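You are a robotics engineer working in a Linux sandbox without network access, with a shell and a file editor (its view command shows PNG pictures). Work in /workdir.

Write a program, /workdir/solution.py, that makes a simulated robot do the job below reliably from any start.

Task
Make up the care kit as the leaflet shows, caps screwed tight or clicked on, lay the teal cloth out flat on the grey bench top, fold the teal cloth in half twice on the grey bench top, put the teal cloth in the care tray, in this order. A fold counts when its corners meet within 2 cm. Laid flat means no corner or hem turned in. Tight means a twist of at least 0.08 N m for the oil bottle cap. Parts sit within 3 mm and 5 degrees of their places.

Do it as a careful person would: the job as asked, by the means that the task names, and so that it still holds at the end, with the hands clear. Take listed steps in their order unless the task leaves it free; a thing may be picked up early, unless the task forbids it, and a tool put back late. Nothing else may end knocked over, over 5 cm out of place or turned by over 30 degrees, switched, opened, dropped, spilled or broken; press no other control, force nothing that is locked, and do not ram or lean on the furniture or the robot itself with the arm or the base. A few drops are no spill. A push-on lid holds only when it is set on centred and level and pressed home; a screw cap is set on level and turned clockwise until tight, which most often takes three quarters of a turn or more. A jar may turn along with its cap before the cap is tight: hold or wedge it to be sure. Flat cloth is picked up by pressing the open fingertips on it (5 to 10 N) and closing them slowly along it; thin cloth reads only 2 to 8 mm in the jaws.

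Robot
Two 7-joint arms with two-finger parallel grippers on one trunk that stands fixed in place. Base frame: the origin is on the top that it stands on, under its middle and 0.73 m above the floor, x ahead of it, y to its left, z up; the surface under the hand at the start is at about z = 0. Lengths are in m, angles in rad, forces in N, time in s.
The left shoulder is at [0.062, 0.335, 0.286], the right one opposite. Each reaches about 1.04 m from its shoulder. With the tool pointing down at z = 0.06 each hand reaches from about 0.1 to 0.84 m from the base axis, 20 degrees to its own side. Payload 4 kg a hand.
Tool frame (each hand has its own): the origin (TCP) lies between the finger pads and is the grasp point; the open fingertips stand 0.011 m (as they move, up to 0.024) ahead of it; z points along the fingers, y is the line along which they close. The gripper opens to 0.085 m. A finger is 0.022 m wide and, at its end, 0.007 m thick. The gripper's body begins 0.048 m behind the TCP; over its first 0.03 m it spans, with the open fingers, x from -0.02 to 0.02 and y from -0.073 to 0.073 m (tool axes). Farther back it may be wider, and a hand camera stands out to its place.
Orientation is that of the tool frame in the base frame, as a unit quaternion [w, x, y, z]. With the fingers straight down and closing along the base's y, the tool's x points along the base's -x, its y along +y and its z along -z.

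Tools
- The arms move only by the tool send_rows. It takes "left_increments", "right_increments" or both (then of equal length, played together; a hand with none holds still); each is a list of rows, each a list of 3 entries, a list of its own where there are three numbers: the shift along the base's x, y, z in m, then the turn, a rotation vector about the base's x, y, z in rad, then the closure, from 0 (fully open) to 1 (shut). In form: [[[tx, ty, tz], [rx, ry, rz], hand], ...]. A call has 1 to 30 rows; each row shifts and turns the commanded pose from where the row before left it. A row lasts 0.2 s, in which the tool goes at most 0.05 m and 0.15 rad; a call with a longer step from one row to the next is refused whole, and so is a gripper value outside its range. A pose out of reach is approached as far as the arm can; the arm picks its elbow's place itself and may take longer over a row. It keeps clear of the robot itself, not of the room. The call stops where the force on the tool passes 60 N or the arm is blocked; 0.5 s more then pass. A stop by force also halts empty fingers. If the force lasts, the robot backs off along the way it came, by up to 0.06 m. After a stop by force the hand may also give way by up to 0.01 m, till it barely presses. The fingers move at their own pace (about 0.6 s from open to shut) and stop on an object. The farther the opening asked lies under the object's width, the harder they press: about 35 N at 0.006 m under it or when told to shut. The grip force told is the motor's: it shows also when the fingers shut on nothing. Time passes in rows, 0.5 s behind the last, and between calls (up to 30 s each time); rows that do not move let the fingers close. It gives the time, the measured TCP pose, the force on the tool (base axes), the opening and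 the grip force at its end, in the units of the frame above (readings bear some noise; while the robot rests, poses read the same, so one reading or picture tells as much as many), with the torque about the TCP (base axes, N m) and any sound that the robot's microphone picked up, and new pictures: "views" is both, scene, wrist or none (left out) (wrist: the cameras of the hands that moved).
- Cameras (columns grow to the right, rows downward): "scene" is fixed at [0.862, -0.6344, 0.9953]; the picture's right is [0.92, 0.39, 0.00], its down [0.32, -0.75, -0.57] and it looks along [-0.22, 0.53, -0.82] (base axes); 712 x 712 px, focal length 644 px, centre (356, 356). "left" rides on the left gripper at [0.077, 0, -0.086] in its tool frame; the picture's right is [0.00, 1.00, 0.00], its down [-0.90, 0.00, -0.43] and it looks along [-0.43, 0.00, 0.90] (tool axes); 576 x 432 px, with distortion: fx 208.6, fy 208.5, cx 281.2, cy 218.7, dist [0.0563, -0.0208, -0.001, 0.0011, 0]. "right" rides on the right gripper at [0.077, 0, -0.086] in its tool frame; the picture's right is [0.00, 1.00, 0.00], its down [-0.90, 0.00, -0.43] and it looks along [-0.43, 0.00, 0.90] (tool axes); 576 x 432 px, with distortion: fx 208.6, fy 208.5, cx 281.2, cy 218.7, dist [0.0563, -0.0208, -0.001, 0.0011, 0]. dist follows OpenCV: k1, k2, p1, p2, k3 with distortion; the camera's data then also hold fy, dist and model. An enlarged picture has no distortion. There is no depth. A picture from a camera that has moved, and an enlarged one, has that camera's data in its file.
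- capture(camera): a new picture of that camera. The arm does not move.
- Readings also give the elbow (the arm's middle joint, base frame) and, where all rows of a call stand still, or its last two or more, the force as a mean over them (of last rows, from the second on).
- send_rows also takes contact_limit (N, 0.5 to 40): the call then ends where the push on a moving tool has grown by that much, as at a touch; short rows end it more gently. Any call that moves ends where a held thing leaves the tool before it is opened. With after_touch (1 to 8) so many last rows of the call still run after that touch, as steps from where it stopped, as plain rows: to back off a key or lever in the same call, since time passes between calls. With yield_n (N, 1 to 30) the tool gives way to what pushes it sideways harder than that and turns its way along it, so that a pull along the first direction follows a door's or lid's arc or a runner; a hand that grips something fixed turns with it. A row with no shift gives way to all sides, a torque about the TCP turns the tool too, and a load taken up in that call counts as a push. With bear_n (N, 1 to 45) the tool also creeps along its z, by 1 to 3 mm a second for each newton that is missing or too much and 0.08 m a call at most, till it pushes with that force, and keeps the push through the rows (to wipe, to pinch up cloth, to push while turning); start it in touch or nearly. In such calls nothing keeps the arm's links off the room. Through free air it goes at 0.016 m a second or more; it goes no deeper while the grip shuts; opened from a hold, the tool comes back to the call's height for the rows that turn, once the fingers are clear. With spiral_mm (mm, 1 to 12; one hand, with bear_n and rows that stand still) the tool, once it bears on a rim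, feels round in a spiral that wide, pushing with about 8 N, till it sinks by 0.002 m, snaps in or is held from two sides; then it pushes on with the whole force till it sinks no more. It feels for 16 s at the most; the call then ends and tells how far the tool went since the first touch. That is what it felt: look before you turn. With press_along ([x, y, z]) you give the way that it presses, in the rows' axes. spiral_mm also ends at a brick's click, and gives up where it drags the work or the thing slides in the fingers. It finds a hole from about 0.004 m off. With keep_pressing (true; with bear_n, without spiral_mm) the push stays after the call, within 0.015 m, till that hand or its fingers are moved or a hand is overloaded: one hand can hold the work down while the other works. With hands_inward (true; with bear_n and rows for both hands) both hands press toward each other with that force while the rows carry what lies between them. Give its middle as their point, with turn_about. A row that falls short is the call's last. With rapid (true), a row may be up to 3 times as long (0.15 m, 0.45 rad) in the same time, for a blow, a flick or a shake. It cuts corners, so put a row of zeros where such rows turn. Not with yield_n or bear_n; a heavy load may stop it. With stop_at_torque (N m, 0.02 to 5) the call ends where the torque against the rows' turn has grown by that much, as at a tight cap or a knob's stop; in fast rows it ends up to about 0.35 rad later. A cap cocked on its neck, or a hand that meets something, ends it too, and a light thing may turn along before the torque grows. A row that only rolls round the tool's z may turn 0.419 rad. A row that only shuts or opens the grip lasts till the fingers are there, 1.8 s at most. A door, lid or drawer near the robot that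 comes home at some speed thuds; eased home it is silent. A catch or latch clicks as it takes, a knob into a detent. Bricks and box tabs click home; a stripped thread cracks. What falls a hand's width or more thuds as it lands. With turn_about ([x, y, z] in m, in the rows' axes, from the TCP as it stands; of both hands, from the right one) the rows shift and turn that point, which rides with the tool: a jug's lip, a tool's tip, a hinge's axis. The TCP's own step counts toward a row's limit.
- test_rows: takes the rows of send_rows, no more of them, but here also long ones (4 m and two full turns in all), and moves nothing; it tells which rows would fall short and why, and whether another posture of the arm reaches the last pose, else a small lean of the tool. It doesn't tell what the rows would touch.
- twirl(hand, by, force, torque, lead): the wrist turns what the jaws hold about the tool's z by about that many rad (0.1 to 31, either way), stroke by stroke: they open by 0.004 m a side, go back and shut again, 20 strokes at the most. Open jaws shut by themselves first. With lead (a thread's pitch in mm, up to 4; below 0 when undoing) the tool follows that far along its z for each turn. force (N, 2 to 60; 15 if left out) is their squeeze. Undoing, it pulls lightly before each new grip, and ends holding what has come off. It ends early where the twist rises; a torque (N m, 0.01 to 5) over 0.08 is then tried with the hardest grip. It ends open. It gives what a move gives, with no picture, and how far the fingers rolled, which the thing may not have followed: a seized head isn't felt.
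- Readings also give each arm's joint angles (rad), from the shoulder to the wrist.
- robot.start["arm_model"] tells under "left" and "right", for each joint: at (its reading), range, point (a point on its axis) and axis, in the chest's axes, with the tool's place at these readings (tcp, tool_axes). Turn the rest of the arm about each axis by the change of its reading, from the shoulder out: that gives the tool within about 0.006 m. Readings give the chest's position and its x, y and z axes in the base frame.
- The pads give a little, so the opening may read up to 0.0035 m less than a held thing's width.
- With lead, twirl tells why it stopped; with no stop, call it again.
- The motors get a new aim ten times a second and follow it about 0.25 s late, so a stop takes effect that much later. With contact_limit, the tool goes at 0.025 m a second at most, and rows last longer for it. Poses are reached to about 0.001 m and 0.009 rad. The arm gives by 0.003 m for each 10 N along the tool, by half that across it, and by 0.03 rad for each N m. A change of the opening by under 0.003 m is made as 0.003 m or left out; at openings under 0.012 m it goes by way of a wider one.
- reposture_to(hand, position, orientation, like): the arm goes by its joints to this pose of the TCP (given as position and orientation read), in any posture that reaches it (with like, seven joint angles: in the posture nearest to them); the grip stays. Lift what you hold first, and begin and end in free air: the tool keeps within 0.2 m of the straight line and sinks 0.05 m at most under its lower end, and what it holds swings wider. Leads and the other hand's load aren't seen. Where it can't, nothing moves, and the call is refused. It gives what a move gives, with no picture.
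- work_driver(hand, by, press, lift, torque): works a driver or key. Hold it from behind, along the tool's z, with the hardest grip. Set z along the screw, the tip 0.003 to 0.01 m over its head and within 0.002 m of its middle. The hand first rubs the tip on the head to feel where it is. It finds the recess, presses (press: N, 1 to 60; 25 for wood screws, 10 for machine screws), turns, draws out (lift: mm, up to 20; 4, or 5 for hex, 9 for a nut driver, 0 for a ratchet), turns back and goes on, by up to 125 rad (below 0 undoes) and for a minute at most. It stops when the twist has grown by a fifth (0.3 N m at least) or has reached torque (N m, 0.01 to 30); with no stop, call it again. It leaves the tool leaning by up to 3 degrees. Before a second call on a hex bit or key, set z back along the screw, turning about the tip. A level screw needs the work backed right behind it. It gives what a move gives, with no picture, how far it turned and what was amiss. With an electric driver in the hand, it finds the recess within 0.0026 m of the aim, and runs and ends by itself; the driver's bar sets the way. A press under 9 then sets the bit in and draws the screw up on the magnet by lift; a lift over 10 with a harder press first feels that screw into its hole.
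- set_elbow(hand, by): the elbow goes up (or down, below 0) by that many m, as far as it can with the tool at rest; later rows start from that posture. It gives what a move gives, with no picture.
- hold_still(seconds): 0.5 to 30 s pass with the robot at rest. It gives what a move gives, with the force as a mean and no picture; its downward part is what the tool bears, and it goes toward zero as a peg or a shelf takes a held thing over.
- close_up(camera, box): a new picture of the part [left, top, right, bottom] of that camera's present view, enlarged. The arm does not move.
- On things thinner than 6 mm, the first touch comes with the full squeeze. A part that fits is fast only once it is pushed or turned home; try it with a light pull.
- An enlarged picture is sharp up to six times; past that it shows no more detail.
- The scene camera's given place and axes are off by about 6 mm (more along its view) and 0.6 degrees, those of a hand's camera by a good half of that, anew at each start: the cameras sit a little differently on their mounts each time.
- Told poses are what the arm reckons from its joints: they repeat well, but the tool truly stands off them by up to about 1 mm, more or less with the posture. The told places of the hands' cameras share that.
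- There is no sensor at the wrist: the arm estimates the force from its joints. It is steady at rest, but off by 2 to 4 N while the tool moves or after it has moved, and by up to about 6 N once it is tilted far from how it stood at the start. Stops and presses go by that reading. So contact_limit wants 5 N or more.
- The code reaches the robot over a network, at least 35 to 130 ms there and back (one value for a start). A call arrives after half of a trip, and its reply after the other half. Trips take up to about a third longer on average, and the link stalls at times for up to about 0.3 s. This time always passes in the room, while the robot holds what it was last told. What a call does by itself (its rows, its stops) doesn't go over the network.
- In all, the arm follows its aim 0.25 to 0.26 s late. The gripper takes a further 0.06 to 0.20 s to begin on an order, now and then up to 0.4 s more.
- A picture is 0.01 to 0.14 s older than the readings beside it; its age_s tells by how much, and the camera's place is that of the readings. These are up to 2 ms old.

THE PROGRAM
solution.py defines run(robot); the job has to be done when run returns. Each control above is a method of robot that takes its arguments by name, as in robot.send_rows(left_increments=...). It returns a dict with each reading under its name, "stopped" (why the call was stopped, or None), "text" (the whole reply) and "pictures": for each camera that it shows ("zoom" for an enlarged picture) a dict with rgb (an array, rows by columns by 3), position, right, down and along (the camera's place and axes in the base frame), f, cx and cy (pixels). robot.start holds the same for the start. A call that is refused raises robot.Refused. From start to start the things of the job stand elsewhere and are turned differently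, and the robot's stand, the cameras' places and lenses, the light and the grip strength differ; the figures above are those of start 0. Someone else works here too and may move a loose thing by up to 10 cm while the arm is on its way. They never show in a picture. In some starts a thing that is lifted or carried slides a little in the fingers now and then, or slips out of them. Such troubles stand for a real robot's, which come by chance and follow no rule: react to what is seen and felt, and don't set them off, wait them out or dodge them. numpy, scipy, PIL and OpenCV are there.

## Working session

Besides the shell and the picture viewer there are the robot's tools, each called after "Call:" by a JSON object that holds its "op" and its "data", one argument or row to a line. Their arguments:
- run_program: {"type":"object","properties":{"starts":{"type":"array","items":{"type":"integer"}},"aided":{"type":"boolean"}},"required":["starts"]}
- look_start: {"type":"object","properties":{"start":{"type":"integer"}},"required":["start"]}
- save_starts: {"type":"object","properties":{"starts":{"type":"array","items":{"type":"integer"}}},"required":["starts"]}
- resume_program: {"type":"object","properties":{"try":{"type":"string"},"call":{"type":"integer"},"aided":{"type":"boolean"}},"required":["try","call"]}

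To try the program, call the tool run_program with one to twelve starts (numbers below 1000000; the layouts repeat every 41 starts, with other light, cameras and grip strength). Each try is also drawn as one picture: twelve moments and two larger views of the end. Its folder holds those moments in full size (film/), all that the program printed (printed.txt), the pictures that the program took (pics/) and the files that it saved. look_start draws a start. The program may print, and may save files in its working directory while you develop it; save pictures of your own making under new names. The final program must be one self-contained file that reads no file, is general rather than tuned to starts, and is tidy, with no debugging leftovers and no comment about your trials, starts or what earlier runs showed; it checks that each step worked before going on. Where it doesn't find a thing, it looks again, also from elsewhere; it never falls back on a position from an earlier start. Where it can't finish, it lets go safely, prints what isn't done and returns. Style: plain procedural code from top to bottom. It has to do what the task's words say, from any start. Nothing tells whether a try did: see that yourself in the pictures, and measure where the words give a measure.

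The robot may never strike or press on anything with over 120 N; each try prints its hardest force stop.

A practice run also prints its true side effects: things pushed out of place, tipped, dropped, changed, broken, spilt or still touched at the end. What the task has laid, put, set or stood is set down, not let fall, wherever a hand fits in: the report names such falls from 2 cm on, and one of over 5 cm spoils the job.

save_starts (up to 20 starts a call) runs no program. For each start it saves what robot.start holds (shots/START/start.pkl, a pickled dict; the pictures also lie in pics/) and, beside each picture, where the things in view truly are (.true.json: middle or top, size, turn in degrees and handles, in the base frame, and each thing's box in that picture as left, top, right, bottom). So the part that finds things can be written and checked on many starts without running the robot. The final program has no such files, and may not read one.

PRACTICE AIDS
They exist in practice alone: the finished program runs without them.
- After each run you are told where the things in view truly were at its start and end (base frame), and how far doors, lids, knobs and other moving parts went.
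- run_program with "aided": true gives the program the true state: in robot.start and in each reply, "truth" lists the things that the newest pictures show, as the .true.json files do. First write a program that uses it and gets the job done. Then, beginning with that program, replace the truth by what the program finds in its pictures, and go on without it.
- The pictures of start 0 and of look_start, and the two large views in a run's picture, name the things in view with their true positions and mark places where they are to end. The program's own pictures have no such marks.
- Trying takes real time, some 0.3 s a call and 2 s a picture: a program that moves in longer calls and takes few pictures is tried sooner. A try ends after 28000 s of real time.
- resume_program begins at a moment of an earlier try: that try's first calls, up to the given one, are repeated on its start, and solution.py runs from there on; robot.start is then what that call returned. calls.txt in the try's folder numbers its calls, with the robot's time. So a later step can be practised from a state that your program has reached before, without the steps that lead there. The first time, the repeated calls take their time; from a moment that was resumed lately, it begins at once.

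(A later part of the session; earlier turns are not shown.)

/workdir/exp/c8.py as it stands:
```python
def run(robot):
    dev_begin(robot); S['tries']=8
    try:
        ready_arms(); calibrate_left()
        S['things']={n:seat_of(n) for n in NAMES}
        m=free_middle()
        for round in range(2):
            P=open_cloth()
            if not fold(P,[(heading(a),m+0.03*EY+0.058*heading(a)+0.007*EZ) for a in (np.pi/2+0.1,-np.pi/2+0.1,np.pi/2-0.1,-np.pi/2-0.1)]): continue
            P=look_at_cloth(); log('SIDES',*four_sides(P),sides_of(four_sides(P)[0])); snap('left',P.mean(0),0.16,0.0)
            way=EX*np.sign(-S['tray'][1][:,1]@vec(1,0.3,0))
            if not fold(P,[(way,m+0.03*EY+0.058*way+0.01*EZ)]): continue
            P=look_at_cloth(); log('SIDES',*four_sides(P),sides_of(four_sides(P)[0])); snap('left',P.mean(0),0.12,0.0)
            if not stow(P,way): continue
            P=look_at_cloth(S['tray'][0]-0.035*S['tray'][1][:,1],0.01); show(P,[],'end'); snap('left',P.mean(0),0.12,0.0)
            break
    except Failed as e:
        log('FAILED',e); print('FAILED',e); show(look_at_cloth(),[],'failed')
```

```bash
cd /workdir && ls && wc -l src/*.py exp/c8.py && cat src/a_core.py
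```

```text
build.sh
exp
kk.py
kl.sh
kv.py
lg.sh
mock.py
mockk.py
pics
plans.py
runs
shots
solution.py
src
start0
tmp
tools.py
vs.py
  301 src/a_core.py
  121 src/b_sight.py
  305 src/b_things.py
  458 src/bb_kit.py
  411 src/c_cloth.py
   76 src/z_dev.py
   18 exp/c8.py
 1690 total
import itertools

import numpy as np
import cv2
from scipy import ndimage
from scipy.optimize import least_squares
from scipy.spatial.transform import Rotation

HANDS = ("left", "right")
EX, EY, EZ = np.eye(3)
OPEN = 0.085
SIDE_OF = {"left": 1, "right": -1}
S = {}


class Failed(Exception):
    """A step could not be done."""


# ---------------------------------------------------------------- geometry

def vec(*a):
    return np.array(a, float)


def norm(v):
    return float(np.linalg.norm(v))


def unit(v):
    return np.asarray(v, float) / max(norm(v), 1e-12)


def rot(v):
    return cv2.Rodrigues(np.array(v, float))[0]


def rotvec(R):
    return Rotation.from_matrix(R).as_rotvec()


def wrap(a):
    return (a + np.pi) % (2 * np.pi) - np.pi


def heading(a):
    return vec(np.cos(a), np.sin(a), 0)


def bearing(v):
    return float(np.arctan2(v[1], v[0]))


def at(p, z):
    return vec(p[0], p[1], z)


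def frame(z, y):
    """Axes (as columns) with the given z and with y as near to the given one as can be."""
    z = unit(z)
    x = unit(np.cross(y, z))
    return np.column_stack([x, np.cross(z, x), z])


def down(yaw, lean=0.0):
    """Tool pointing down, its camera looking along the heading yaw; lean swings the fingers that way."""
    return frame(-EZ * np.cos(lean) + heading(yaw) * np.sin(lean), heading(yaw + np.pi / 2))


def yaw_of(R):
    return bearing(R[:, 1]) - np.pi / 2


# ---------------------------------------------------------------- motion

def note(reply):
    """Keeps the readings of a reply, and what was heard."""
    S["heard"] += " ".join(line for line in reply.get("text", "").split("\n") if line.startswith("heard"))
    for h in HANDS:
        if h + "_position" in reply:
            w, x, y, z = reply[h + "_orientation"]
            S[h].update(p=vec(*reply[h + "_position"]), R=Rotation.from_quat([x, y, z, w]).as_matrix(),
                        gap=reply[h + "_finger_gap"], force=vec(*reply[h + "_contact_force"]),
                        q=vec(*reply[h + "_joint angles"]))
    return reply


def resync(h):
    """Takes the measured pose as the commanded one."""
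    S[h].update(aim=S[h]["p"].copy(), aim_R=S[h]["R"].copy())


def begin(robot):
    S.update(robot=robot, first=robot.start, left={}, right={}, scene={}, things={}, placed=[], held=None, heard="")
    note(robot.start)
    for h in HANDS:
        S[h]["grip"] = closure(S[h]["gap"])
        resync(h)


def closure(gap):
    return float(np.clip(1 - gap / OPEN, 0, 1))


def reach_of_tips(gap):
    """How far the fingertips stand ahead of the TCP."""
    return 0.024 - 0.013 * (gap / OPEN) ** 2.6


def shoulder(h):
    return vec(0.06, 0.33 * SIDE_OF[h], 0.286)


def turn_between(h, p0, R0, roll, p1, R1):
    """Splits a turn into a swing of the tool's z and a roll round it that the last wrist joint allows."""
    axis = np.cross(R0[:, 2], R1[:, 2])
    swing = unit(axis) * np.arctan2(norm(axis), R0[:, 2] @ R1[:, 2])
    twist = float(rotvec((rot(swing) @ R0).T @ R1)[2])
    swept = wrap(bearing(p1 - 0.31 * R1[:, 2] - shoulder(h)) - bearing(p0 - 0.31 * R0[:, 2] - shoulder(h)))
    ends = [(roll + SIDE_OF[h] * (t + swept), t) for t in (twist, twist - 2 * np.pi, twist + 2 * np.pi)]
    end, twist = min(ends, key=lambda e: 20 * max(0, abs(e[0]) - 3.0) + abs(e[1]))
    return swing, twist, end


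def roll_along(h, poses):
    """The largest angle of the last wrist joint, and all its turning, on a way through these poses."""
    p, R, roll = S[h]["aim"], S[h]["aim_R"], S[h]["q"][6]
    most, turns = 0.0, []
    for p1, R1 in poses:
        _, twist, roll = turn_between(h, p, R, roll, p1, R1)
        p, R, most = p1, R1, max(most, abs(roll))
        turns.append(abs(twist))
    return most, turns


def arm_span(h, p, R):
    """From the shoulder to the wrist."""
    return norm(p - 0.31 * R[:, 2] - shoulder(h))


def leaned(h, p, R, axis=None, span=0.69):
    """The axes R, leaned no more than it takes to reach p with a bent elbow."""
    if axis is None:
        axis = unit(np.cross(p - shoulder(h), EZ))
    options = [rot(axis * a) @ R for a in sorted(np.radians(np.arange(-40, 41, 2)), key=abs)]
    return min(options, key=lambda option: max(arm_span(h, p, option), span))


def rows_for(legs, coarse=False):
    """Poses for legs such as {"left": (position, axes, gap), "speed": m a second}; None keeps what is."""
    hands = [h for h in HANDS if any(h in leg for leg in legs)]
    state = {h: [S[h]["aim"], S[h]["aim_R"], S[h]["grip"], S[h]["q"][6]] for h in hands}
    poses = {h: [] for h in hands}
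    for leg in legs:
        parts, n = {}, leg.get("rows", 1)
        for h in hands:
            p0, R0, g0, roll = state[h]
            p1, R1, gap = (tuple(leg.get(h, ())) + (None,) * 3)[:3]
            p1, R1 = (p0 if p1 is None else vec(*p1)), (R0 if R1 is None else R1)
            g1 = g0 if gap is None else closure(gap)
            swing, twist, roll = turn_between(h, p0, R0, roll, p1, R1)
            n = max(n, norm(p1 - p0) / (0.2 * leg.get("speed", 0.24)), np.hypot(norm(swing), twist) / 0.147)
            parts[h], state[h] = (p0, p1, R0, swing, twist, g0, g1), [p1, R1, g1, roll]
        n = int(np.ceil(min(n / 6, 4) if coarse else n - 1e-6))
        for h, (p0, p1, R0, swing, twist, g0, g1) in parts.items():
            for t in np.arange(1, n + 1) / n:
                g = g0 + t * (g1 - g0) if leg.get("ease") else g1
                poses[h].append((p0 + t * (p1 - p0), rot(t * swing) @ R0 @ rot(EZ * t * twist), g))
    return poses


def increments(poses):
    rows = {}
    for h, path in poses.items():
        before = [(S[h]["aim"], S[h]["aim_R"], 0)] + path
        rows[h + "_increments"] = [[(p - p0).tolist(), rotvec(R @ R0.T).tolist(), float(np.clip(g, 0, 1))]
                                   for (p0, R0, _), (p, R, g) in zip(before, path)]
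    return rows


def reachable(*legs):
    try:
        text = S["robot"].test_rows(**increments(rows_for(legs, coarse=True)))["text"]
    except S["robot"].Refused as refusal:
        text = "fall short " + str(refusal)
    trace("test", text)
    return "fall short" not in text


def miss(h):
    """How far the hand is from its commanded pose, a turn counting as the way it makes 0.15 m off."""
    return max(norm(S[h]["p"] - S[h]["aim"]), 0.15 * norm(rotvec(S[h]["R"] @ S[h]["aim_R"].T)))


def move(*legs, **options):
    """Plays the legs one after the other; gives the last reply, with "done" if nothing stopped them."""
    poses = rows_for(legs)
    count = len(next(iter(poses.values())))
    for first in range(0, count, 30):
        part = {h: path[first:first + 30] for h, path in poses.items()}
        reply = note(S["robot"].send_rows(**increments(part), **options))
        for h, path in part.items():
            S[h].update(zip(("aim", "aim_R", "grip"), path[-1]))
        if not reply["stopped"] and "bear_n" not in options and max(map(miss, part)) > 0.003:
            reply = note(S["robot"].send_rows(**increments({h: path[-1:] for h, path in part.items()})))
        reply["done"] = not reply["stopped"] and ("bear_n" in options or max(map(miss, part)) < 0.014)
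        trace("move", reply, poses)
        for h in part:
            if reply["stopped"] or "bear_n" in options or (miss(h) > 0.002 and norm(S[h]["force"]) < 8):
                resync(h)
        if not reply["done"]:
            break
    return reply


def done(reply):
    return reply["done"]


def go(h, p=None, R=None, gap=None, speed=0.24, **options):
    return move({h: (p, R, gap), "speed": speed}, **options)


# ---------------------------------------------------------------- pictures

def view_of(camera, pic):
    """A picture with its camera's place, corrected by what is known of the mount."""
    v = dict(rgb=pic["rgb"], camera=camera, f=pic["f"], fy=pic.get("fy", pic["f"]), cx=pic["cx"], cy=pic["cy"],
             dist=pic.get("dist"), told_p=vec(*pic["position"]),
             told_R=Rotation.from_matrix(np.column_stack([pic["right"], pic["down"], pic["along"]])).as_matrix())
    if camera in HANDS:
        v.update(tcp=S[camera]["p"].copy(), tool=S[camera]["R"].copy(), gap=S[camera]["gap"])
    return mounted(v, S[camera].get("mount", np.zeros(6)))


def mounted(v, mount):
    return dict(v, p=v["told_p"] + v["told_R"] @ mount[:3], R=v["told_R"] @ rot(mount[3:]))


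def project(v, points):
    q = (np.asarray(points, float) - v["p"]) @ v["R"]
    z = np.maximum(q[..., 2], 1e-3)
    x, y = q[..., 0] / z, q[..., 1] / z
    if v["dist"] is not None:
        k1, k2, p1, p2, _ = v["dist"]
        r2 = np.minimum(x * x + y * y, 3.0)
        s = 1 + k1 * r2 + k2 * r2 * r2
        x, y = x * s + 2 * p1 * x * y + p2 * (r2 + 2 * x * x), y * s + p1 * (r2 + 2 * y * y) + 2 * p2 * x * y
    return np.stack([v["f"] * x + v["cx"] - 0.5, v["fy"] * y + v["cy"] - 0.5], -1)


def ray(v, pixel):
    return unit(v["R"] @ vec((pixel[0] + 0.5 - v["cx"]) / v["f"], (pixel[1] + 0.5 - v["cy"]) / v["fy"], 1))


def camera_now(camera):
    """The camera's whole view as it stands now, without a picture."""
    first = S["first"]
    v = view_of(camera, first["pictures"][camera])
    if camera in HANDS:
        w, x, y, z = first[camera + "_orientation"]
        turn = S[camera]["R"] @ Rotation.from_quat([x, y, z, w]).as_matrix().T
        v["told_p"] = S[camera]["p"] + turn @ (v["told_p"] - vec(*first[camera + "_position"]))
        v["told_R"] = turn @ v["told_R"]
    return mounted(v, np.zeros(6))


def snap(camera, centre, radius, height=None):
    """An enlarged picture of a ball round centre, or of a drum of that half height."""
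    v = camera_now(camera)
    if height is None:
        across = frame(centre - v["p"], v["R"][:, 1])
        rim = [centre + radius * across @ heading(a) for a in np.arange(12) * np.pi / 6]
    else:
        rim = [centre + radius * heading(a) + EZ * z for a in np.arange(12) * np.pi / 6 for z in (-height, height)]
    uv = project(v, rim)
    size = vec(v["rgb"].shape[1], v["rgb"].shape[0])
    low, high = np.clip(uv.min(0), 0, size), np.clip(uv.max(0), 0, size)
    half = np.minimum(np.maximum((high - low) / 2, size / 12), size / 2)
    middle = np.clip((low + high) / 2, half, size - half)
    box = [int(round(b)) for b in (*(middle - half), *(middle + half))]
    reply = note(S["robot"].close_up(camera=camera, box=box))
    v = view_of(camera, reply["pictures"]["zoom"])
    trace("snap", reply, v)
    return v


def hand_for_eye(h, eye, R):
    """Where the TCP has to be for the hand's camera to be at eye."""
    return vec(*eye) - R @ vec(0.077, 0, -0.086)


def plan_view(v, centre, half, z=0.0, pitch=0.001, image=None):
    """The picture redrawn on the level z: rows run along x, columns along y. Also gives what was in view."""
    n = int(round(2 * half / pitch))
    steps = (np.arange(n) + 0.5) * pitch - half
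    x, y = np.meshgrid(centre[0] + steps, centre[1] + steps, indexing="ij")
    uv = project(v, np.stack([x, y, np.full_like(x, z)], -1)).astype(np.float32)
    image = v["rgb"] if image is None else image
    seen = cv2.remap(np.ones(image.shape[:2], np.uint8), uv[..., 0], uv[..., 1], cv2.INTER_NEAREST) > 0
    return cv2.remap(image, uv[..., 0], uv[..., 1], cv2.INTER_LINEAR), seen
```

```bash
cd /workdir && cat src/c_cloth.py && cat exp/c8.py && cat src/z_dev.py
```

```text
# ---------------------------------------------------------------- seeing the cloth

CLOTH = 0.293


def free_middle():
    """The middle of the bench between the leaflet, the front edge and the tray."""
    c, R = S["tray"]
    return vec(0.548, min(-0.03, (c + np.vstack(TRAY_PIECES) @ R.T)[:, 1].min() - 0.19), 0)


def outline(v, centre, z):
    """The cloth's outline, counterclockwise with a point every millimetre."""
    mask, _ = plan_view(v, centre, 0.45, z, image=tinted(v, "cloth"))
    mask = cv2.morphologyEx((mask > 0.5).astype(np.uint8), cv2.MORPH_CLOSE, np.ones((5, 5), np.uint8))
    contours, _ = cv2.findContours(mask, cv2.RETR_EXTERNAL, cv2.CHAIN_APPROX_NONE)
    if not contours or max(map(cv2.contourArea, contours)) < 3000:
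        return None
    P = (max(contours, key=cv2.contourArea)[:, 0, ::-1] + 0.5) * 0.001 - 0.45 + centre[:2]
    P = ndimage.gaussian_filter1d(P if spread(P) > 0 else P[::-1], 1.2, axis=0, mode="wrap")
    way = np.r_[0, np.cumsum(np.linalg.norm(np.roll(P, -1, 0) - P, axis=1))]
    steps = np.arange(0, way[-1], 0.001)
    S["dbg"] = v
    return np.column_stack([np.interp(steps, way[:-1], P[:, 0]), np.interp(steps, way[:-1], P[:, 1]), 0 * steps])


def spread(P):
    """The share of the open cloth's area that an outline encloses."""
    return float(np.sum(P[:, 0] * np.roll(P[:, 1], -1) - P[:, 1] * np.roll(P[:, 0], -1))) / 2 / CLOTH ** 2


def look_at_cloth(centre=None, z=0.003):
    """The outline from above; looks again from elsewhere while the cloth is not wholly in view."""
    centre = free_middle() if centre is None else centre
    for shift in (0.25, -0.15, 0.4, 0):
        p = hand_for_eye("left", at(centre + 0.05 * EX, 0.43), down(-np.pi))
        move({h: (at(S[h]["p"], max(S[h]["p"][2], 0.2)), None, OPEN) for h in HANDS},
             {"left": (p, leaned("left", p, down(-np.pi), span=0.7)), "right": (vec(0.42, -0.45, 0.28), down(-np.pi))})
        v = snap("left", centre, 0.29, 0.0)
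        P = outline(v, centre, z)
        if P is not None and in_picture(v, project(v, P), 6).all():
            return P
        centre = free_middle() + shift * EY if P is None else P.mean(0)
    raise Failed("the cloth was not found")


def turning(P, reach):
    before, after = P - np.roll(P, reach, 0), np.roll(P, -reach, 0) - P
    return np.arctan2(np.cross(before, after)[:, 2], (before * after).sum(1))


def vertices(P):
    turn = turning(P, 10) + turning(P, 22)
    return np.flatnonzero((turn == ndimage.maximum_filter1d(turn, 31, mode="wrap")) & (turn > 1.1))


def inward(P, i):
    return unit(unit(P[i - 40] - P[i]) + unit(P[(i + 40) % len(P)] - P[i]))


def four_sides(P):
    """Fits four straight sides to an outline. Gives their corners, counterclockwise, and how far it strays from them."""
    u = heading(np.radians(cv2.minAreaRect((P[:, :2] * 1000).astype(np.float32))[2]))
    w = np.cross(EZ, u)
    ends = [int(np.argmax(P @ d)) for d in (u + w, w - u, -u - w, u - w)]
    normals, offsets = [], []
    for i, j in zip(ends, ends[1:] + ends[:1]):
        side = P[(i + np.arange((j - i) % len(P) + 2)) % len(P), :2]
        dx, dy, x, y = cv2.fitLine((1000 * side).astype(np.float32), cv2.DIST_L1, 0, 0.01, 0.01)[:, 0]
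        normal = vec(dy, -dx) * np.sign(vec(dx, dy) @ (side[-1] - side[0]))
        normals.append(normal)
        offsets.append(normal @ vec(x, y) / 1000)
    normals, offsets = np.array(normals), np.array(offsets)
    K = np.array([at(np.linalg.lstsq(normals[[k - 1, k]], offsets[[k - 1, k]], rcond=None)[0], 0) for k in range(4)])
    return K, float(abs((P[:, :2] @ normals.T - offsets).max(1)).max())


def sides_of(K):
    return np.linalg.norm(np.roll(K, -1, 0) - K, axis=1)


def lies_flat(P, slack):
    """Whether the outline has the open cloth's sides and corners, but for so much."""
    K, stray = four_sides(P)
    cut = np.linalg.norm(P[:, None] - K, axis=2).min(0)
    trace("FLAT", slack, spread(P), sides_of(K), cut, stray)
    return sides_of(K).min() > CLOTH - slack and cut.max() < 0.8 * slack and stray < 0.004 + 0.5 * slack


def hems(P, trailing):
    """Pairs of the outline's vertices, the likeliest ends of a hem first."""
    found, n = [], len(P)
    for i, j in itertools.permutations(vertices(P), 2):
        run, length = P[(i + np.arange((j - i) % n + 1)) % n], norm(P[j] - P[i])
        if length < 0.19 or len(run) > 420:
            continue
        u = unit(P[j] - P[i])
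        w = np.cross(EZ, u)
        bulge = (run - P[i]) @ w
        angles = [np.arctan2(d @ w, d @ t) for d, t in ((P[i - 35] - P[i], u), (P[(j + 35) % n] - P[j], -u))]
        skew = [min(abs(a - np.pi / 2), 0.8) for a in angles]
        score = min(length, CLOTH) - 4 * max(0, length - CLOTH - 0.01) + 2 * bulge.min() - bulge.max()
        score -= 0.07 * min(skew) + 0.04 * max(skew)
        if trailing is not None and spread(P) < 0.7:
            behind = (P @ trailing).max() - P[[i, j]] @ trailing
            score -= 0.4 * behind.min() + 0.1 * behind.max()
        found.append((score, i, j))
    return sorted(found, reverse=True)


# ---------------------------------------------------------------- handling the cloth

BITE = 0.04


def tips(h):
    return S[h]["p"] + reach_of_tips(S[h]["gap"]) * S[h]["R"][:, 2]


def holds(h):
    return 0.0007 < S[h]["gap"] < 0.03


def yaw_range(h, p):
    """The yaws that the last wrist joint allows at p, with some room."""
    middle = bearing(p - shoulder(h)) - np.pi * SIDE_OF[h]
    return middle - 2.72, middle + 2.72


def tips_at(h, p, yaw, gap=0.0, splay=0 * EZ, level=True):
    """The pose with the fingertips' lowest edge at p; level keeps both fingers at one height."""
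    R = rot(splay) @ down(np.clip(yaw, *yaw_range(h, p)))
    R = leaned(h, p + 0.02 * EZ, R, R[:, 1] if level else None, 0.675)
    return p + EZ * 0.011 * abs(R[2, 0]) - reach_of_tips(gap) * R[:, 2], R, gap


def easy_yaw(h, p, closing, turn=0.0, later=None, outward=0 * EZ):
    """Of the two yaws that close the fingers along a line, the one that suits the wrist now and after a turn."""
    def cost(yaw):
        over = [abs(a - np.clip(a, *yaw_range(h, q))) for a, q in ((yaw, p), (yaw + turn, p if later is None else later))]
        return 2 * over[0] + over[1] + heading(yaw) @ outward
    return min(bearing(closing) + np.pi * np.arange(-3.5, 4), key=cost)


def fits(poses):
    """Whether hands in these poses are in reach and clear of the things and of each other."""
    points = [p + 0.005 * EZ + hand_points(gap) @ R.T for p, R, gap in poses.values()]
    if len(points) == 2 and np.linalg.norm(points[0][:, None] - points[1], axis=2).min() < 0.02:
        return False
    return room(np.vstack(points), ["bench"]) > 0.006 and all(arm_span(h, p, R) < 0.695 for h, (p, R, _) in poses.items())


def way_onto(poses):
    """Legs that turn the hands while they are high and well apart, and then set them down."""
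    return [{h: (p + vec(0, 0.08 * SIDE_OF[h], 0.17), R, gap) for h, (p, R, gap) in poses.items()},
            {h: (p + 0.07 * EZ, R, gap) for h, (p, R, gap) in poses.items()}, poses]


def lift_off(hands):
    move({h: (S[h]["p"] + 0.08 * EZ,) for h in hands}, {h: (S[h]["p"] + vec(0, 0.05 * SIDE_OF[h], 0.19),) for h in hands})


def pinch(poses):
    """Presses the open fingers on the cloth and shuts them slowly."""
    if done(move(*way_onto(poses))):
        move({**{h: () for h in poses}, "rows": 3}, {**{h: (None, None, 0.0) for h in poses}, "rows": 5, "ease": True},
             {"rows": 1}, bear_n=7)
    trace("GAPS", [S[h]["gap"] for h in poses])
    return all(map(holds, poses))


def unpinch(outward, by=0.003):
    """Opens the fingers while they press, so that the outer ones smooth the pleats outward, and lifts off."""
    move({**{h: () for h in outward}, "rows": 2},
         {**{h: (S[h]["p"] + d * (BITE / 2 + by), None, BITE) for h, d in outward.items()}, "rows": 4, "ease": True}, bear_n=5)
    lift_off(outward)


def trail_out(h):
    """Lets the cloth hang from one hand and draws it out along the middle of the free bench."""
    other, side, middle = HANDS[h == "left"], SIDE_OF[h], free_middle() - 0.02 * EX
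    move({other: (at(S[other]["p"], max(S[other]["p"][2], 0.2)), None, OPEN)},
         {other: (vec(0.45, -0.47 * side, 0.3), down(yaw_of(S[other]["R"])))})
    yaw = easy_yaw(h, tips(h), S[h]["R"][:, 1], outward=-heading(yaw_of(S[h]["R"])) * 9)
    move({h: (at(S[h]["p"], max(S[h]["p"][2], 0.25)),)},
         {h: tips_at(h, middle + vec(0, -0.16 * side, 0.35), yaw, level=False), "speed": 0.18},
         {h: tips_at(h, middle + vec(0, 0.15 * side, 0.015), yaw, level=False), "speed": 0.18})
    move({h: (None, None, BITE), "rows": 3})
    lift_off([h])


def put_down():
    """Ends a lift that went wrong with the cloth on the bench and both hands empty."""
    held = [h for h in HANDS if holds(h)]
    if len(held) == 1 and tips(held[0])[2] > 0.05:
        return trail_out(held[0])
    if held:
        move({h: (at(S[h]["p"], min(0.04, S[h]["p"][2])),) for h in held}, contact_limit=10)
    move({"left": (None, None, BITE), "right": (None, None, BITE), "rows": 3})
    lift_off([h for h in HANDS if S[h]["p"][2] < 0.15] or HANDS)


def abreast(stroke, middle, share=1.0, speed=0.18):
    """A leg that brings the two pinches either side of middle, with a share of the stroke's turn made."""
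    leg, turn = {"speed": speed}, share * stroke["turn"]
    for h, side in SIDE_OF.items():
        out = side * heading(stroke["line"] + turn)
        leg[h] = tips_at(h, middle + out * stroke["span"] / 2, stroke["yaws"][h] + turn, 0.0,
                         np.cross(EZ, out) * stroke["splay"], share == 0 or middle[2] < 0.03 and stroke["level"])
    return leg


def plan_stroke(holds_on, goals, level=False):
    """Plans to pinch the cloth with both hands and lay it down elsewhere, the pinched edge leading.

    holds_on: choices of two points, the lines to close the fingers along, and the side that is to lead.
    goals: choices of the way to lay it and where the pinches are to end.
    """
    strokes = []
    for (ends, closings, outer), order, (way, end) in itertools.product(holds_on, (1, -1), goals):
        ends, closings = ends[::order], closings[::order]
        line, span = np.pi / 2 + wrap(bearing(ends[0] - ends[1]) - np.pi / 2), norm(ends[0] - ends[1])
        outer = heading(line + np.pi / 2) * np.sign(outer @ heading(line + np.pi / 2))
        turn = wrap(bearing(way) - bearing(outer))
        if max(abs(line - np.pi / 2), abs(line + turn - np.pi / 2)) > 2.05:
            continue
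        stroke = dict(line=line, turn=turn, span=span, way=way, end=end, start=(ends[0] + ends[1]) / 2, level=level,
                      splay=0.09 * (span < 0.17), yaws={}, poses={}, closings=dict(zip(HANDS, closings)))
        for h, p, closing in zip(HANDS, ends, closings):
            out = SIDE_OF[h] * heading(line)
            yaw = easy_yaw(h, p, closing, turn, end + rot(EZ * turn) @ out * span / 2, out * (0.1 if span > 0.17 else 9))
            stroke["yaws"][h] = yaw
            stroke["poses"][h] = tips_at(h, p + 0.003 * EZ, yaw, BITE, np.cross(EZ, out) * stroke["splay"])
        lean = max(np.arccos(-R[2, 2]) for _, R, _ in stroke["poses"].values())
        if lean < 0.45 and fits(stroke["poses"]):
            strokes.append((abs(turn) + 4 * lean + 0.5 * abs(line + turn - np.pi / 2), stroke))
    for cost, stroke in sorted(strokes, key=lambda s: s[0]):
        if reachable(*way_onto(stroke["poses"]), abreast(stroke, at(stroke["start"], 0.15), 0), abreast(stroke, stroke["end"] + 0.05 * EZ)):
            trace("STROKE", cost, np.degrees([stroke["line"], stroke["turn"], *stroke["yaws"].values()]).round(), stroke["span"], stroke["way"])
            return stroke
    trace("NOSTROKE", len(strokes))
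    return None


def pull_taut(stroke, limit):
    """Draws the hands slowly apart, up to a span or till the cloth is taut, and leaves it just so."""
    for _ in range(6):
        span = norm(tips("left") - tips("right"))
        if span > limit - 0.004 or not all(map(holds, HANDS)):
            break
        before = S["right"]["force"][1] - S["left"]["force"][1]
        rows = int((limit - span) / 0.004) + 1
        move({**{h: (S[h]["p"] + side * EY * (limit - span) / 2,) for h, side in SIDE_OF.items()}, "rows": rows}, contact_limit=3.5)
        if S["right"]["force"][1] - S["left"]["force"][1] > max(before + 2, 3):
            span = norm(tips("left") - tips("right")) - 0.008
            break
    trace("SPAN", stroke["span"], limit, span, S["left"]["force"], S["right"]["force"])
    stroke["span"] = span


def lift_and_lay(stroke, length, limit=0.0, run_up=0.056, over=0.0):
    """Does a stroke, with so much cloth hanging under the fingers; tells whether it ended with both still holding."""
    if not pinch(stroke["poses"]):
        return False
    start, way, end = stroke["start"], stroke["way"], stroke["end"]
    top = max(over, end[2]) + length + 0.026
    midway = at(end - way * (length + run_up) * 0.55, top)
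    legs = [abreast(stroke, at(start, z), 0, 0.15) for z in (0.02, min(top, 0.15))]
    legs += [abreast(stroke, at(start + t * (midway - start), top), t) for t in (0.33, 0.67, 1)]
    if not done(move(*legs)):
        return False
    if limit > stroke["span"]:
        pull_taut(stroke, limit)
    first = end - way * (length + run_up) + EZ * (length + 0.026)
    if not all(map(holds, HANDS)) or not done(move(abreast(stroke, first, speed=0.12), {"rows": 4})):
        return False
    snap("scene", at(first, length / 2), length / 2 + 0.1)
    path = ((length - 0.03 + run_up / 2, length - 0.029, 0.24), (0.055 + run_up / 7, 0.051, 0.18), (0.013, 0.012, 0.14), (0, 0, 0.05))
    return done(move(*[abreast(stroke, end - back * way + z * EZ, speed=speed) for back, z, speed in path])) and all(map(holds, HANDS))


def ease_off(way):
    """Opens the fingers from a fold, tips its pleats forward and lifts off."""
    move({**{h: (None, None, 0.024) for h in HANDS}, "rows": 3},
         {**{h: (S[h]["p"] + 0.022 * way + 0.004 * EZ,) for h in HANDS}, "speed": 0.05})
    lift_off(HANDS)


# ---------------------------------------------------------------- opening, folding and stowing the cloth

def smooth_out(P):
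    """Presses on opposite corners and draws them apart, one diagonal after the other."""
    for diagonal in (vec(1, 1, 0), vec(-1, 1, 0)):
        K = four_sides(P)[0]
        ends = K[np.argmax(K @ diagonal)], K[np.argmin(K @ diagonal)]
        out = {h: side * unit(ends[0] - ends[1]) for h, side in SIDE_OF.items()}
        ends = [P[np.argmax(P @ out[h])] for h in HANDS]
        short = CLOTH * 2 ** 0.5 - norm(ends[0] - ends[1])
        inset = (0.02, 0.034, 0.024)[S["sid"] % 3]
        poses = {h: tips_at(h, p - inset * out[h] + 0.003 * EZ, easy_yaw(h, p, out[h])) for h, p in zip(HANDS, ends)}
        trace("SMOOTH", S["sid"] % 3, short)
        if not fits(poses) or not reachable(*way_onto(poses)) or not done(move(*way_onto(poses))):
            continue
        by = short / 2 + (0.004, 0.004, 0.03)[S["sid"] % 3]
        move({"left": (), "right": (), "rows": 2}, {**{h: (S[h]["p"] + by * out[h],) for h in HANDS}, "speed": 0.025}, bear_n=5)
        if S["sid"] % 3 == 1:
            unpinch(out)
        else:
            lift_off(HANDS)
        P = look_at_cloth()
        show(P, [], "smoothed")
    return P


def by_one_hand(P, attempt):
    """Draws the cloth out by one of the points that stick out farthest."""
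    points = sorted(vertices(P), key=lambda k: -norm(P[k] - P.mean(0)) + 0.04 * np.sin(7.0 * attempt + k))
    for k, depth, h in itertools.product([*points, *range(0, len(P), 50)], (0.03,), HANDS[::-1]):
        p = P[k] + depth * inward(P, k)
        poses = {h: tips_at(h, p + 0.003 * EZ, easy_yaw(h, p, inward(P, k)), BITE)}
        if fits(poses):
            show(P, [p], "one")
            if h == "right":
                go("left", vec(0.45, 0.47, 0.3))
            return trail_out(h) if pinch(poses) else put_down()
    raise Failed("there is no way to take the cloth")


def open_cloth():
    """Lifts and lays the cloth by its likeliest hem till it lies flat; gives its outline then."""
    middle, trailing, areas = free_middle(), None, [0.0, 0.0]
    goals = [(way, middle + 0.133 * way + 0.004 * EZ) for way in (EX, -EX)]
    for attempt in range(S.get("tries", 24)):
        P = look_at_cloth()
        if lies_flat(P, 0.034):
            show(P, [], "near")
            P = smooth_out(P)
            if lies_flat(P, 0.018):
                return P
        area, choices = spread(P), []
        for score, i, j in hems(P, trailing)[:4] if area > 0.42 else ():
            if score > 0.12:
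                choices.append((i, j, 0.036, [np.cross(P[j] - P[i], EZ)], 0.208 if area > 0.7 else 0.3))
        few = np.arange(0, len(P), 4)
        far = np.linalg.norm(P[few, None] - P[few], axis=2)
        i, j = few[list(np.unravel_index(np.argmax(far), far.shape))]
        if far.max() > 0.2:
            choices.append((i, j, 0.028, [side * np.cross(P[j] - P[i], EZ) for side in (1, -1)], 0.33))
        stuck, stroke = area < 0.6 and area < max(areas[-2:]) + 0.02 and min(areas[-2:]) > 0, None
        for i, j, inset, outers, limit in [] if stuck else choices:
            ends, outward = [P[k] + inset * inward(P, k) for k in (i, j)], [-inward(P, k) for k in (i, j)]
            stroke = plan_stroke([(ends, outward, outer) for outer in outers], goals, True)
            if stroke:
                break
        if not stroke:
            by_one_hand(P, attempt)
            trailing, areas = None, [0.0, 0.0]
            continue
        show(P, ends, "hem" if len(outers) == 1 else "ends")
        stroke["span"] -= 0.03 if area > 0.7 else 0.015
        if lift_and_lay(stroke, 0.255, limit):
            unpinch({h: rot(EZ * stroke["turn"]) @ d for h, d in stroke["closings"].items()})
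            trailing = -stroke["way"]
            areas.append(area)
        elif max(tips(h)[2] for h in HANDS) < 0.02:
            unpinch(stroke["closings"])
        else:
            put_down()
    raise Failed("the cloth would not lie flat")


def fold(P, goals):
    """Pinches an oblong at both ends of the line that halves its longer sides, and lays it down doubled."""
    K = four_sides(P)[0]
    holds_on = []
    for k in (0, 1):
        if sides_of(K)[k] > 0.8 * CLOTH:
            a, b = (K[k] + K[k + 1]) / 2, (K[k + 2] + K[k - 1]) / 2
            along = np.cross(EZ, unit(a - b))
            holds_on += [([a - 0.018 * unit(a - b), b + 0.018 * unit(a - b)], [along, along], side * along) for side in (1, -1)]
    stroke = plan_stroke(holds_on, goals)
    if not stroke:
        return False
    show(P, [p for p, _, _ in stroke["poses"].values()], "fold")
    if not lift_and_lay(stroke, CLOTH / 2 - 0.018):
        put_down()
        return False
    ease_off(stroke["way"])
    return True


def stow(P, outer):
    """Pinches the folded cloth along its last fold and lays it into the tray's compartment."""
    K = four_sides(P)[0]
    k = np.argmax((K + np.roll(K, 1, 0)) @ outer)
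    along = unit(K[k] - K[k - 1])
    outer = np.cross(along, EZ)
    depth = (0.028, 0.014)[S["sid"] % 2]
    ends = [K[k] - 0.018 * along - depth * outer, K[k - 1] + 0.018 * along - depth * outer]
    c, R = S["tray"]
    stroke = plan_stroke([(ends, [outer, outer], outer)], [(-R[:, 1], c + R @ vec(0, -0.122 + depth + 0.018, 0.017))])
    if not stroke:
        return False
    show(P, ends, "stow %.3f" % depth)
    if not lift_and_lay(stroke, CLOTH / 2 - depth - 0.018, run_up=0.024, over=0.03 + 0.085 * (R[1, 1] < -0.4)):
        put_down()
        return False
    ease_off(0.5 * stroke["way"])
    return True
def run(robot):
    dev_begin(robot); S['tries']=8
    try:
        ready_arms(); calibrate_left()
        S['things']={n:seat_of(n) for n in NAMES}
        m=free_middle()
        for round in range(2):
            P=open_cloth()
            if not fold(P,[(heading(a),m+0.03*EY+0.058*heading(a)+0.007*EZ) for a in (np.pi/2+0.1,-np.pi/2+0.1,np.pi/2-0.1,-np.pi/2-0.1)]): continue
            P=look_at_cloth(); log('SIDES',*four_sides(P),sides_of(four_sides(P)[0])); snap('left',P.mean(0),0.16,0.0)
            way=EX*np.sign(-S['tray'][1][:,1]@vec(1,0.3,0))
            if not fold(P,[(way,m+0.03*EY+0.058*way+0.01*EZ)]): continue
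            P=look_at_cloth(); log('SIDES',*four_sides(P),sides_of(four_sides(P)[0])); snap('left',P.mean(0),0.12,0.0)
            if not stow(P,way): continue
            P=look_at_cloth(S['tray'][0]-0.035*S['tray'][1][:,1],0.01); show(P,[],'end'); snap('left',P.mean(0),0.12,0.0)
            break
    except Failed as e:
        log('FAILED',e); print('FAILED',e); show(look_at_cloth(),[],'failed')

# ---- development helpers
import time, pickle, os
from PIL import Image
T0=time.time(); CNT=[0]; TRUTH={}
def fmt(x):
    if isinstance(x,np.ndarray): return str(np.round(x,4).tolist())
    if isinstance(x,(float,np.floating)): return str(round(float(x),4))
    if isinstance(x,(list,tuple)): return '('+' '.join(fmt(y) for y in x)+')'
    if isinstance(x,dict): return '{'+' '.join(str(k)+':'+fmt(y) for k,y in x.items())+'}'
    return str(x)
def log(*a):
    with open('log.txt','a') as f: f.write(' '.join(fmt(x) for x in a)+'\n')
def keep_truth(reply):
    for t in reply.get('truth') or []:
        TRUTH[t['name']+(' top' if 'top' in t and t['name']=='care tray' else '')]=t
def trace(kind,*a):
    if kind=='move':
        reply,poses=a; off={h:miss(h)>0.014 for h in poses}
        keep_truth(reply)
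        extra=reply['text'].split('chest axes')[1].split('\n',1)[1:]
        log('  mv t=%.1f w=%d'%(reply['clock'],time.time()-T0),*[(h[0],len(poses[h]),S[h]['p'],'e',np.round(1000*(S[h]['p']-S[h]['aim']),1),'gap',S[h]['gap'],'F',S[h]['force'],'q7',S[h]['q'][6],'OFF' if off[h] else '') for h in poses],*[e[:400].replace('\n',' ') for e in extra if not e.startswith('stops so far') or reply['stopped']])
    elif kind=='snap':
        reply,v=a
        keep_truth(reply)
        CNT[0]+=1; v['id']=CNT[0]
        ok,buf=cv2.imencode('.png',v['rgb'][...,::-1]); open('v%03d.png'%CNT[0],'wb').write(buf.tobytes())
        pickle.dump(dict({k:x for k,x in v.items() if k!='rgb'},truth=dict(TRUTH)),open('v%03d.pkl'%CNT[0],'wb'))
        log('  snap',CNT[0],v['camera'])
    elif kind=='test':
        if 'every row' not in a[0]: log('  test',a[0][:330].replace('\n',' '))
    elif kind=='found':
        n=a[0]; t=TRUTH.get(TN[n])
        if n not in S['things']: log('NOTFOUND',*a)
        else:
            c,R=S['things'][n]
            log('found',n,a[1],middle_of(n,c,R),'tilt %.1f yaw %.0f'%(np.degrees(np.arccos(min(1,R[2,2]))),np.degrees(bearing(R[:,0]))),*(('err',np.round(1000*(middle_of(n,c,R)-t['centre']),1),t['tilt'],t['yaw']) if t else ()))
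    elif kind=='survey':
        log('SURVEY t=%d'%(time.time()-T0),[(n,np.round(np.array(off_seat(n))*(1000,1000,57),1)) for n in S['placed'][-1:] if n in S['things']])
    elif kind=='img':
        Image.fromarray(a[1]).save('d%03d_%s.png'%(CNT[0],a[0]))
    else: log(kind,*a)
IDS={(0.4754, 0.432, 0.3127): 0, (0.3919, 0.5143, 0.3505): 1, (0.4647, 0.5045, 0.2773): 2, (0.3949, 0.3744, 0.3131): 3, (0.4372, 0.4503, 0.3449): 4, (0.4168, 0.3496, 0.292): 5, (0.4627, 0.4927, 0.2627): 6, (0.4794, 0.5658, 0.2987): 7, (0.442, 0.4768, 0.2466): 8, (0.4069, 0.477, 0.3294): 9, (0.4994, 0.4907, 0.326): 10, (0.4241, 0.5352, 0.335): 11, (0.4317, 0.4536, 0.2793): 12, (0.516, 0.4579, 0.2992): 13, (0.4185, 0.4665, 0.3023): 14, (0.4406, 0.4909, 0.2819): 15, (0.4945, 0.5117, 0.2654): 16, (0.4664, 0.5258, 0.2838): 17, (0.2601, 0.7613, 0.2477): 18, (0.4245, 0.4613, 0.2662): 19, (0.4976, 0.4952, 0.251): 20, (0.4447, 0.4432, 0.2562): 21, (0.3929, 0.427, 0.3225): 22, (0.4583, 0.5027, 0.334): 23, (0.4159, 0.4688, 0.2643): 24, (0.4575, 0.5974, 0.2679): 25, (0.4112, 0.4731, 0.278): 26, (0.3949, 0.4362, 0.3239): 27, (0.4059, 0.4524, 0.288): 28, (0.3978, 0.3708, 0.3398): 29}
def start_id(): return IDS.get(tuple(S["robot"].start["left_position"]),-1)

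def dev_begin(robot):
    if 'left_position' not in robot.start or 'right_position' not in robot.start: robot.start.update(robot.hold_still(seconds=0.5))
    begin(robot); keep_truth(robot.start); S['sid']=start_id()
    if not all(c in (robot.start.get('pictures') or {}) for c in ('left','right','scene')):
        pics={}
        for c in ('left','right','scene'):
            r=note(robot.capture(camera=c)); pics[c]=r['pictures'][c]; keep_truth(r)
        S['first']=dict(note(robot.hold_still(seconds=0.5)),pictures=pics)
    for h in HANDS:
        if S[h]['gap']<0.012: S[h]['grip']=1.0
def show(P,marks=(),text=''):
    v=S['dbg']; centre=at(P.mean(0),0); centre=free_middle() if centre[1]<0.15 else centre; half=0.24
    img,_=plan_view(v,centre,half,0.003); img=np.clip(img*(130/max(np.median(img[img>0]),1)),0,255).astype(np.uint8)
    def px(k): q=((vec(*k[:2])-centre[:2]+half)*1000).astype(int); return int(q[1]),int(q[0])
    t=TRUTH.get('teal cloth'); text='%d %s A%.2f'%(S['sid'],text,spread(P))
    for q in P[::6]: cv2.circle(img,px(q),1,(255,255,255),-1)
    if t:
        for i,k in enumerate(t['own_corners']):
            cv2.circle(img,px(k),4,(255,0,0),2); cv2.putText(img,'%d'%i,(px(k)[0]+5,px(k)[1]),0,0.8,(255,255,0),2)
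        C=np.array(t['own_corners']); d=np.sort([norm(C[i]-C[j]) for i in range(4) for j in range(i)])
        log('TRUTH',text,t['lies_open'],t['top_z'],'pairs',np.round(1000*d),t['own_corners']); text+=' o%.2f'%(t['lies_open'])
    for m in marks: cv2.circle(img,px(m),9,(255,255,255),3)
    img=np.ascontiguousarray(img[20:460]); cv2.putText(img,text,(3,435),0,0.9,(255,255,255),2)
    S['shown']=S.get('shown',0)+1
    trace('img','%02d_plan'%S['shown'],img)
def drawn(v,name,c,R):
    img=v['rgb'].copy(); P,n=edges_of(name)(c,R,v)
    for u in project(v,c+P@R.T):
        if in_picture(v,u): img[int(round(u[1])),int(round(u[0]))]=(0,255,0)
    return img
TN={OIL:'worktop oil bottle',SOAP:'wood soap bottle',TIN:'beeswax tin',OIL_CAP:'oil bottle cap',SOAP_CAP:'soap bottle cap',LID:'beeswax tin lid'}
```

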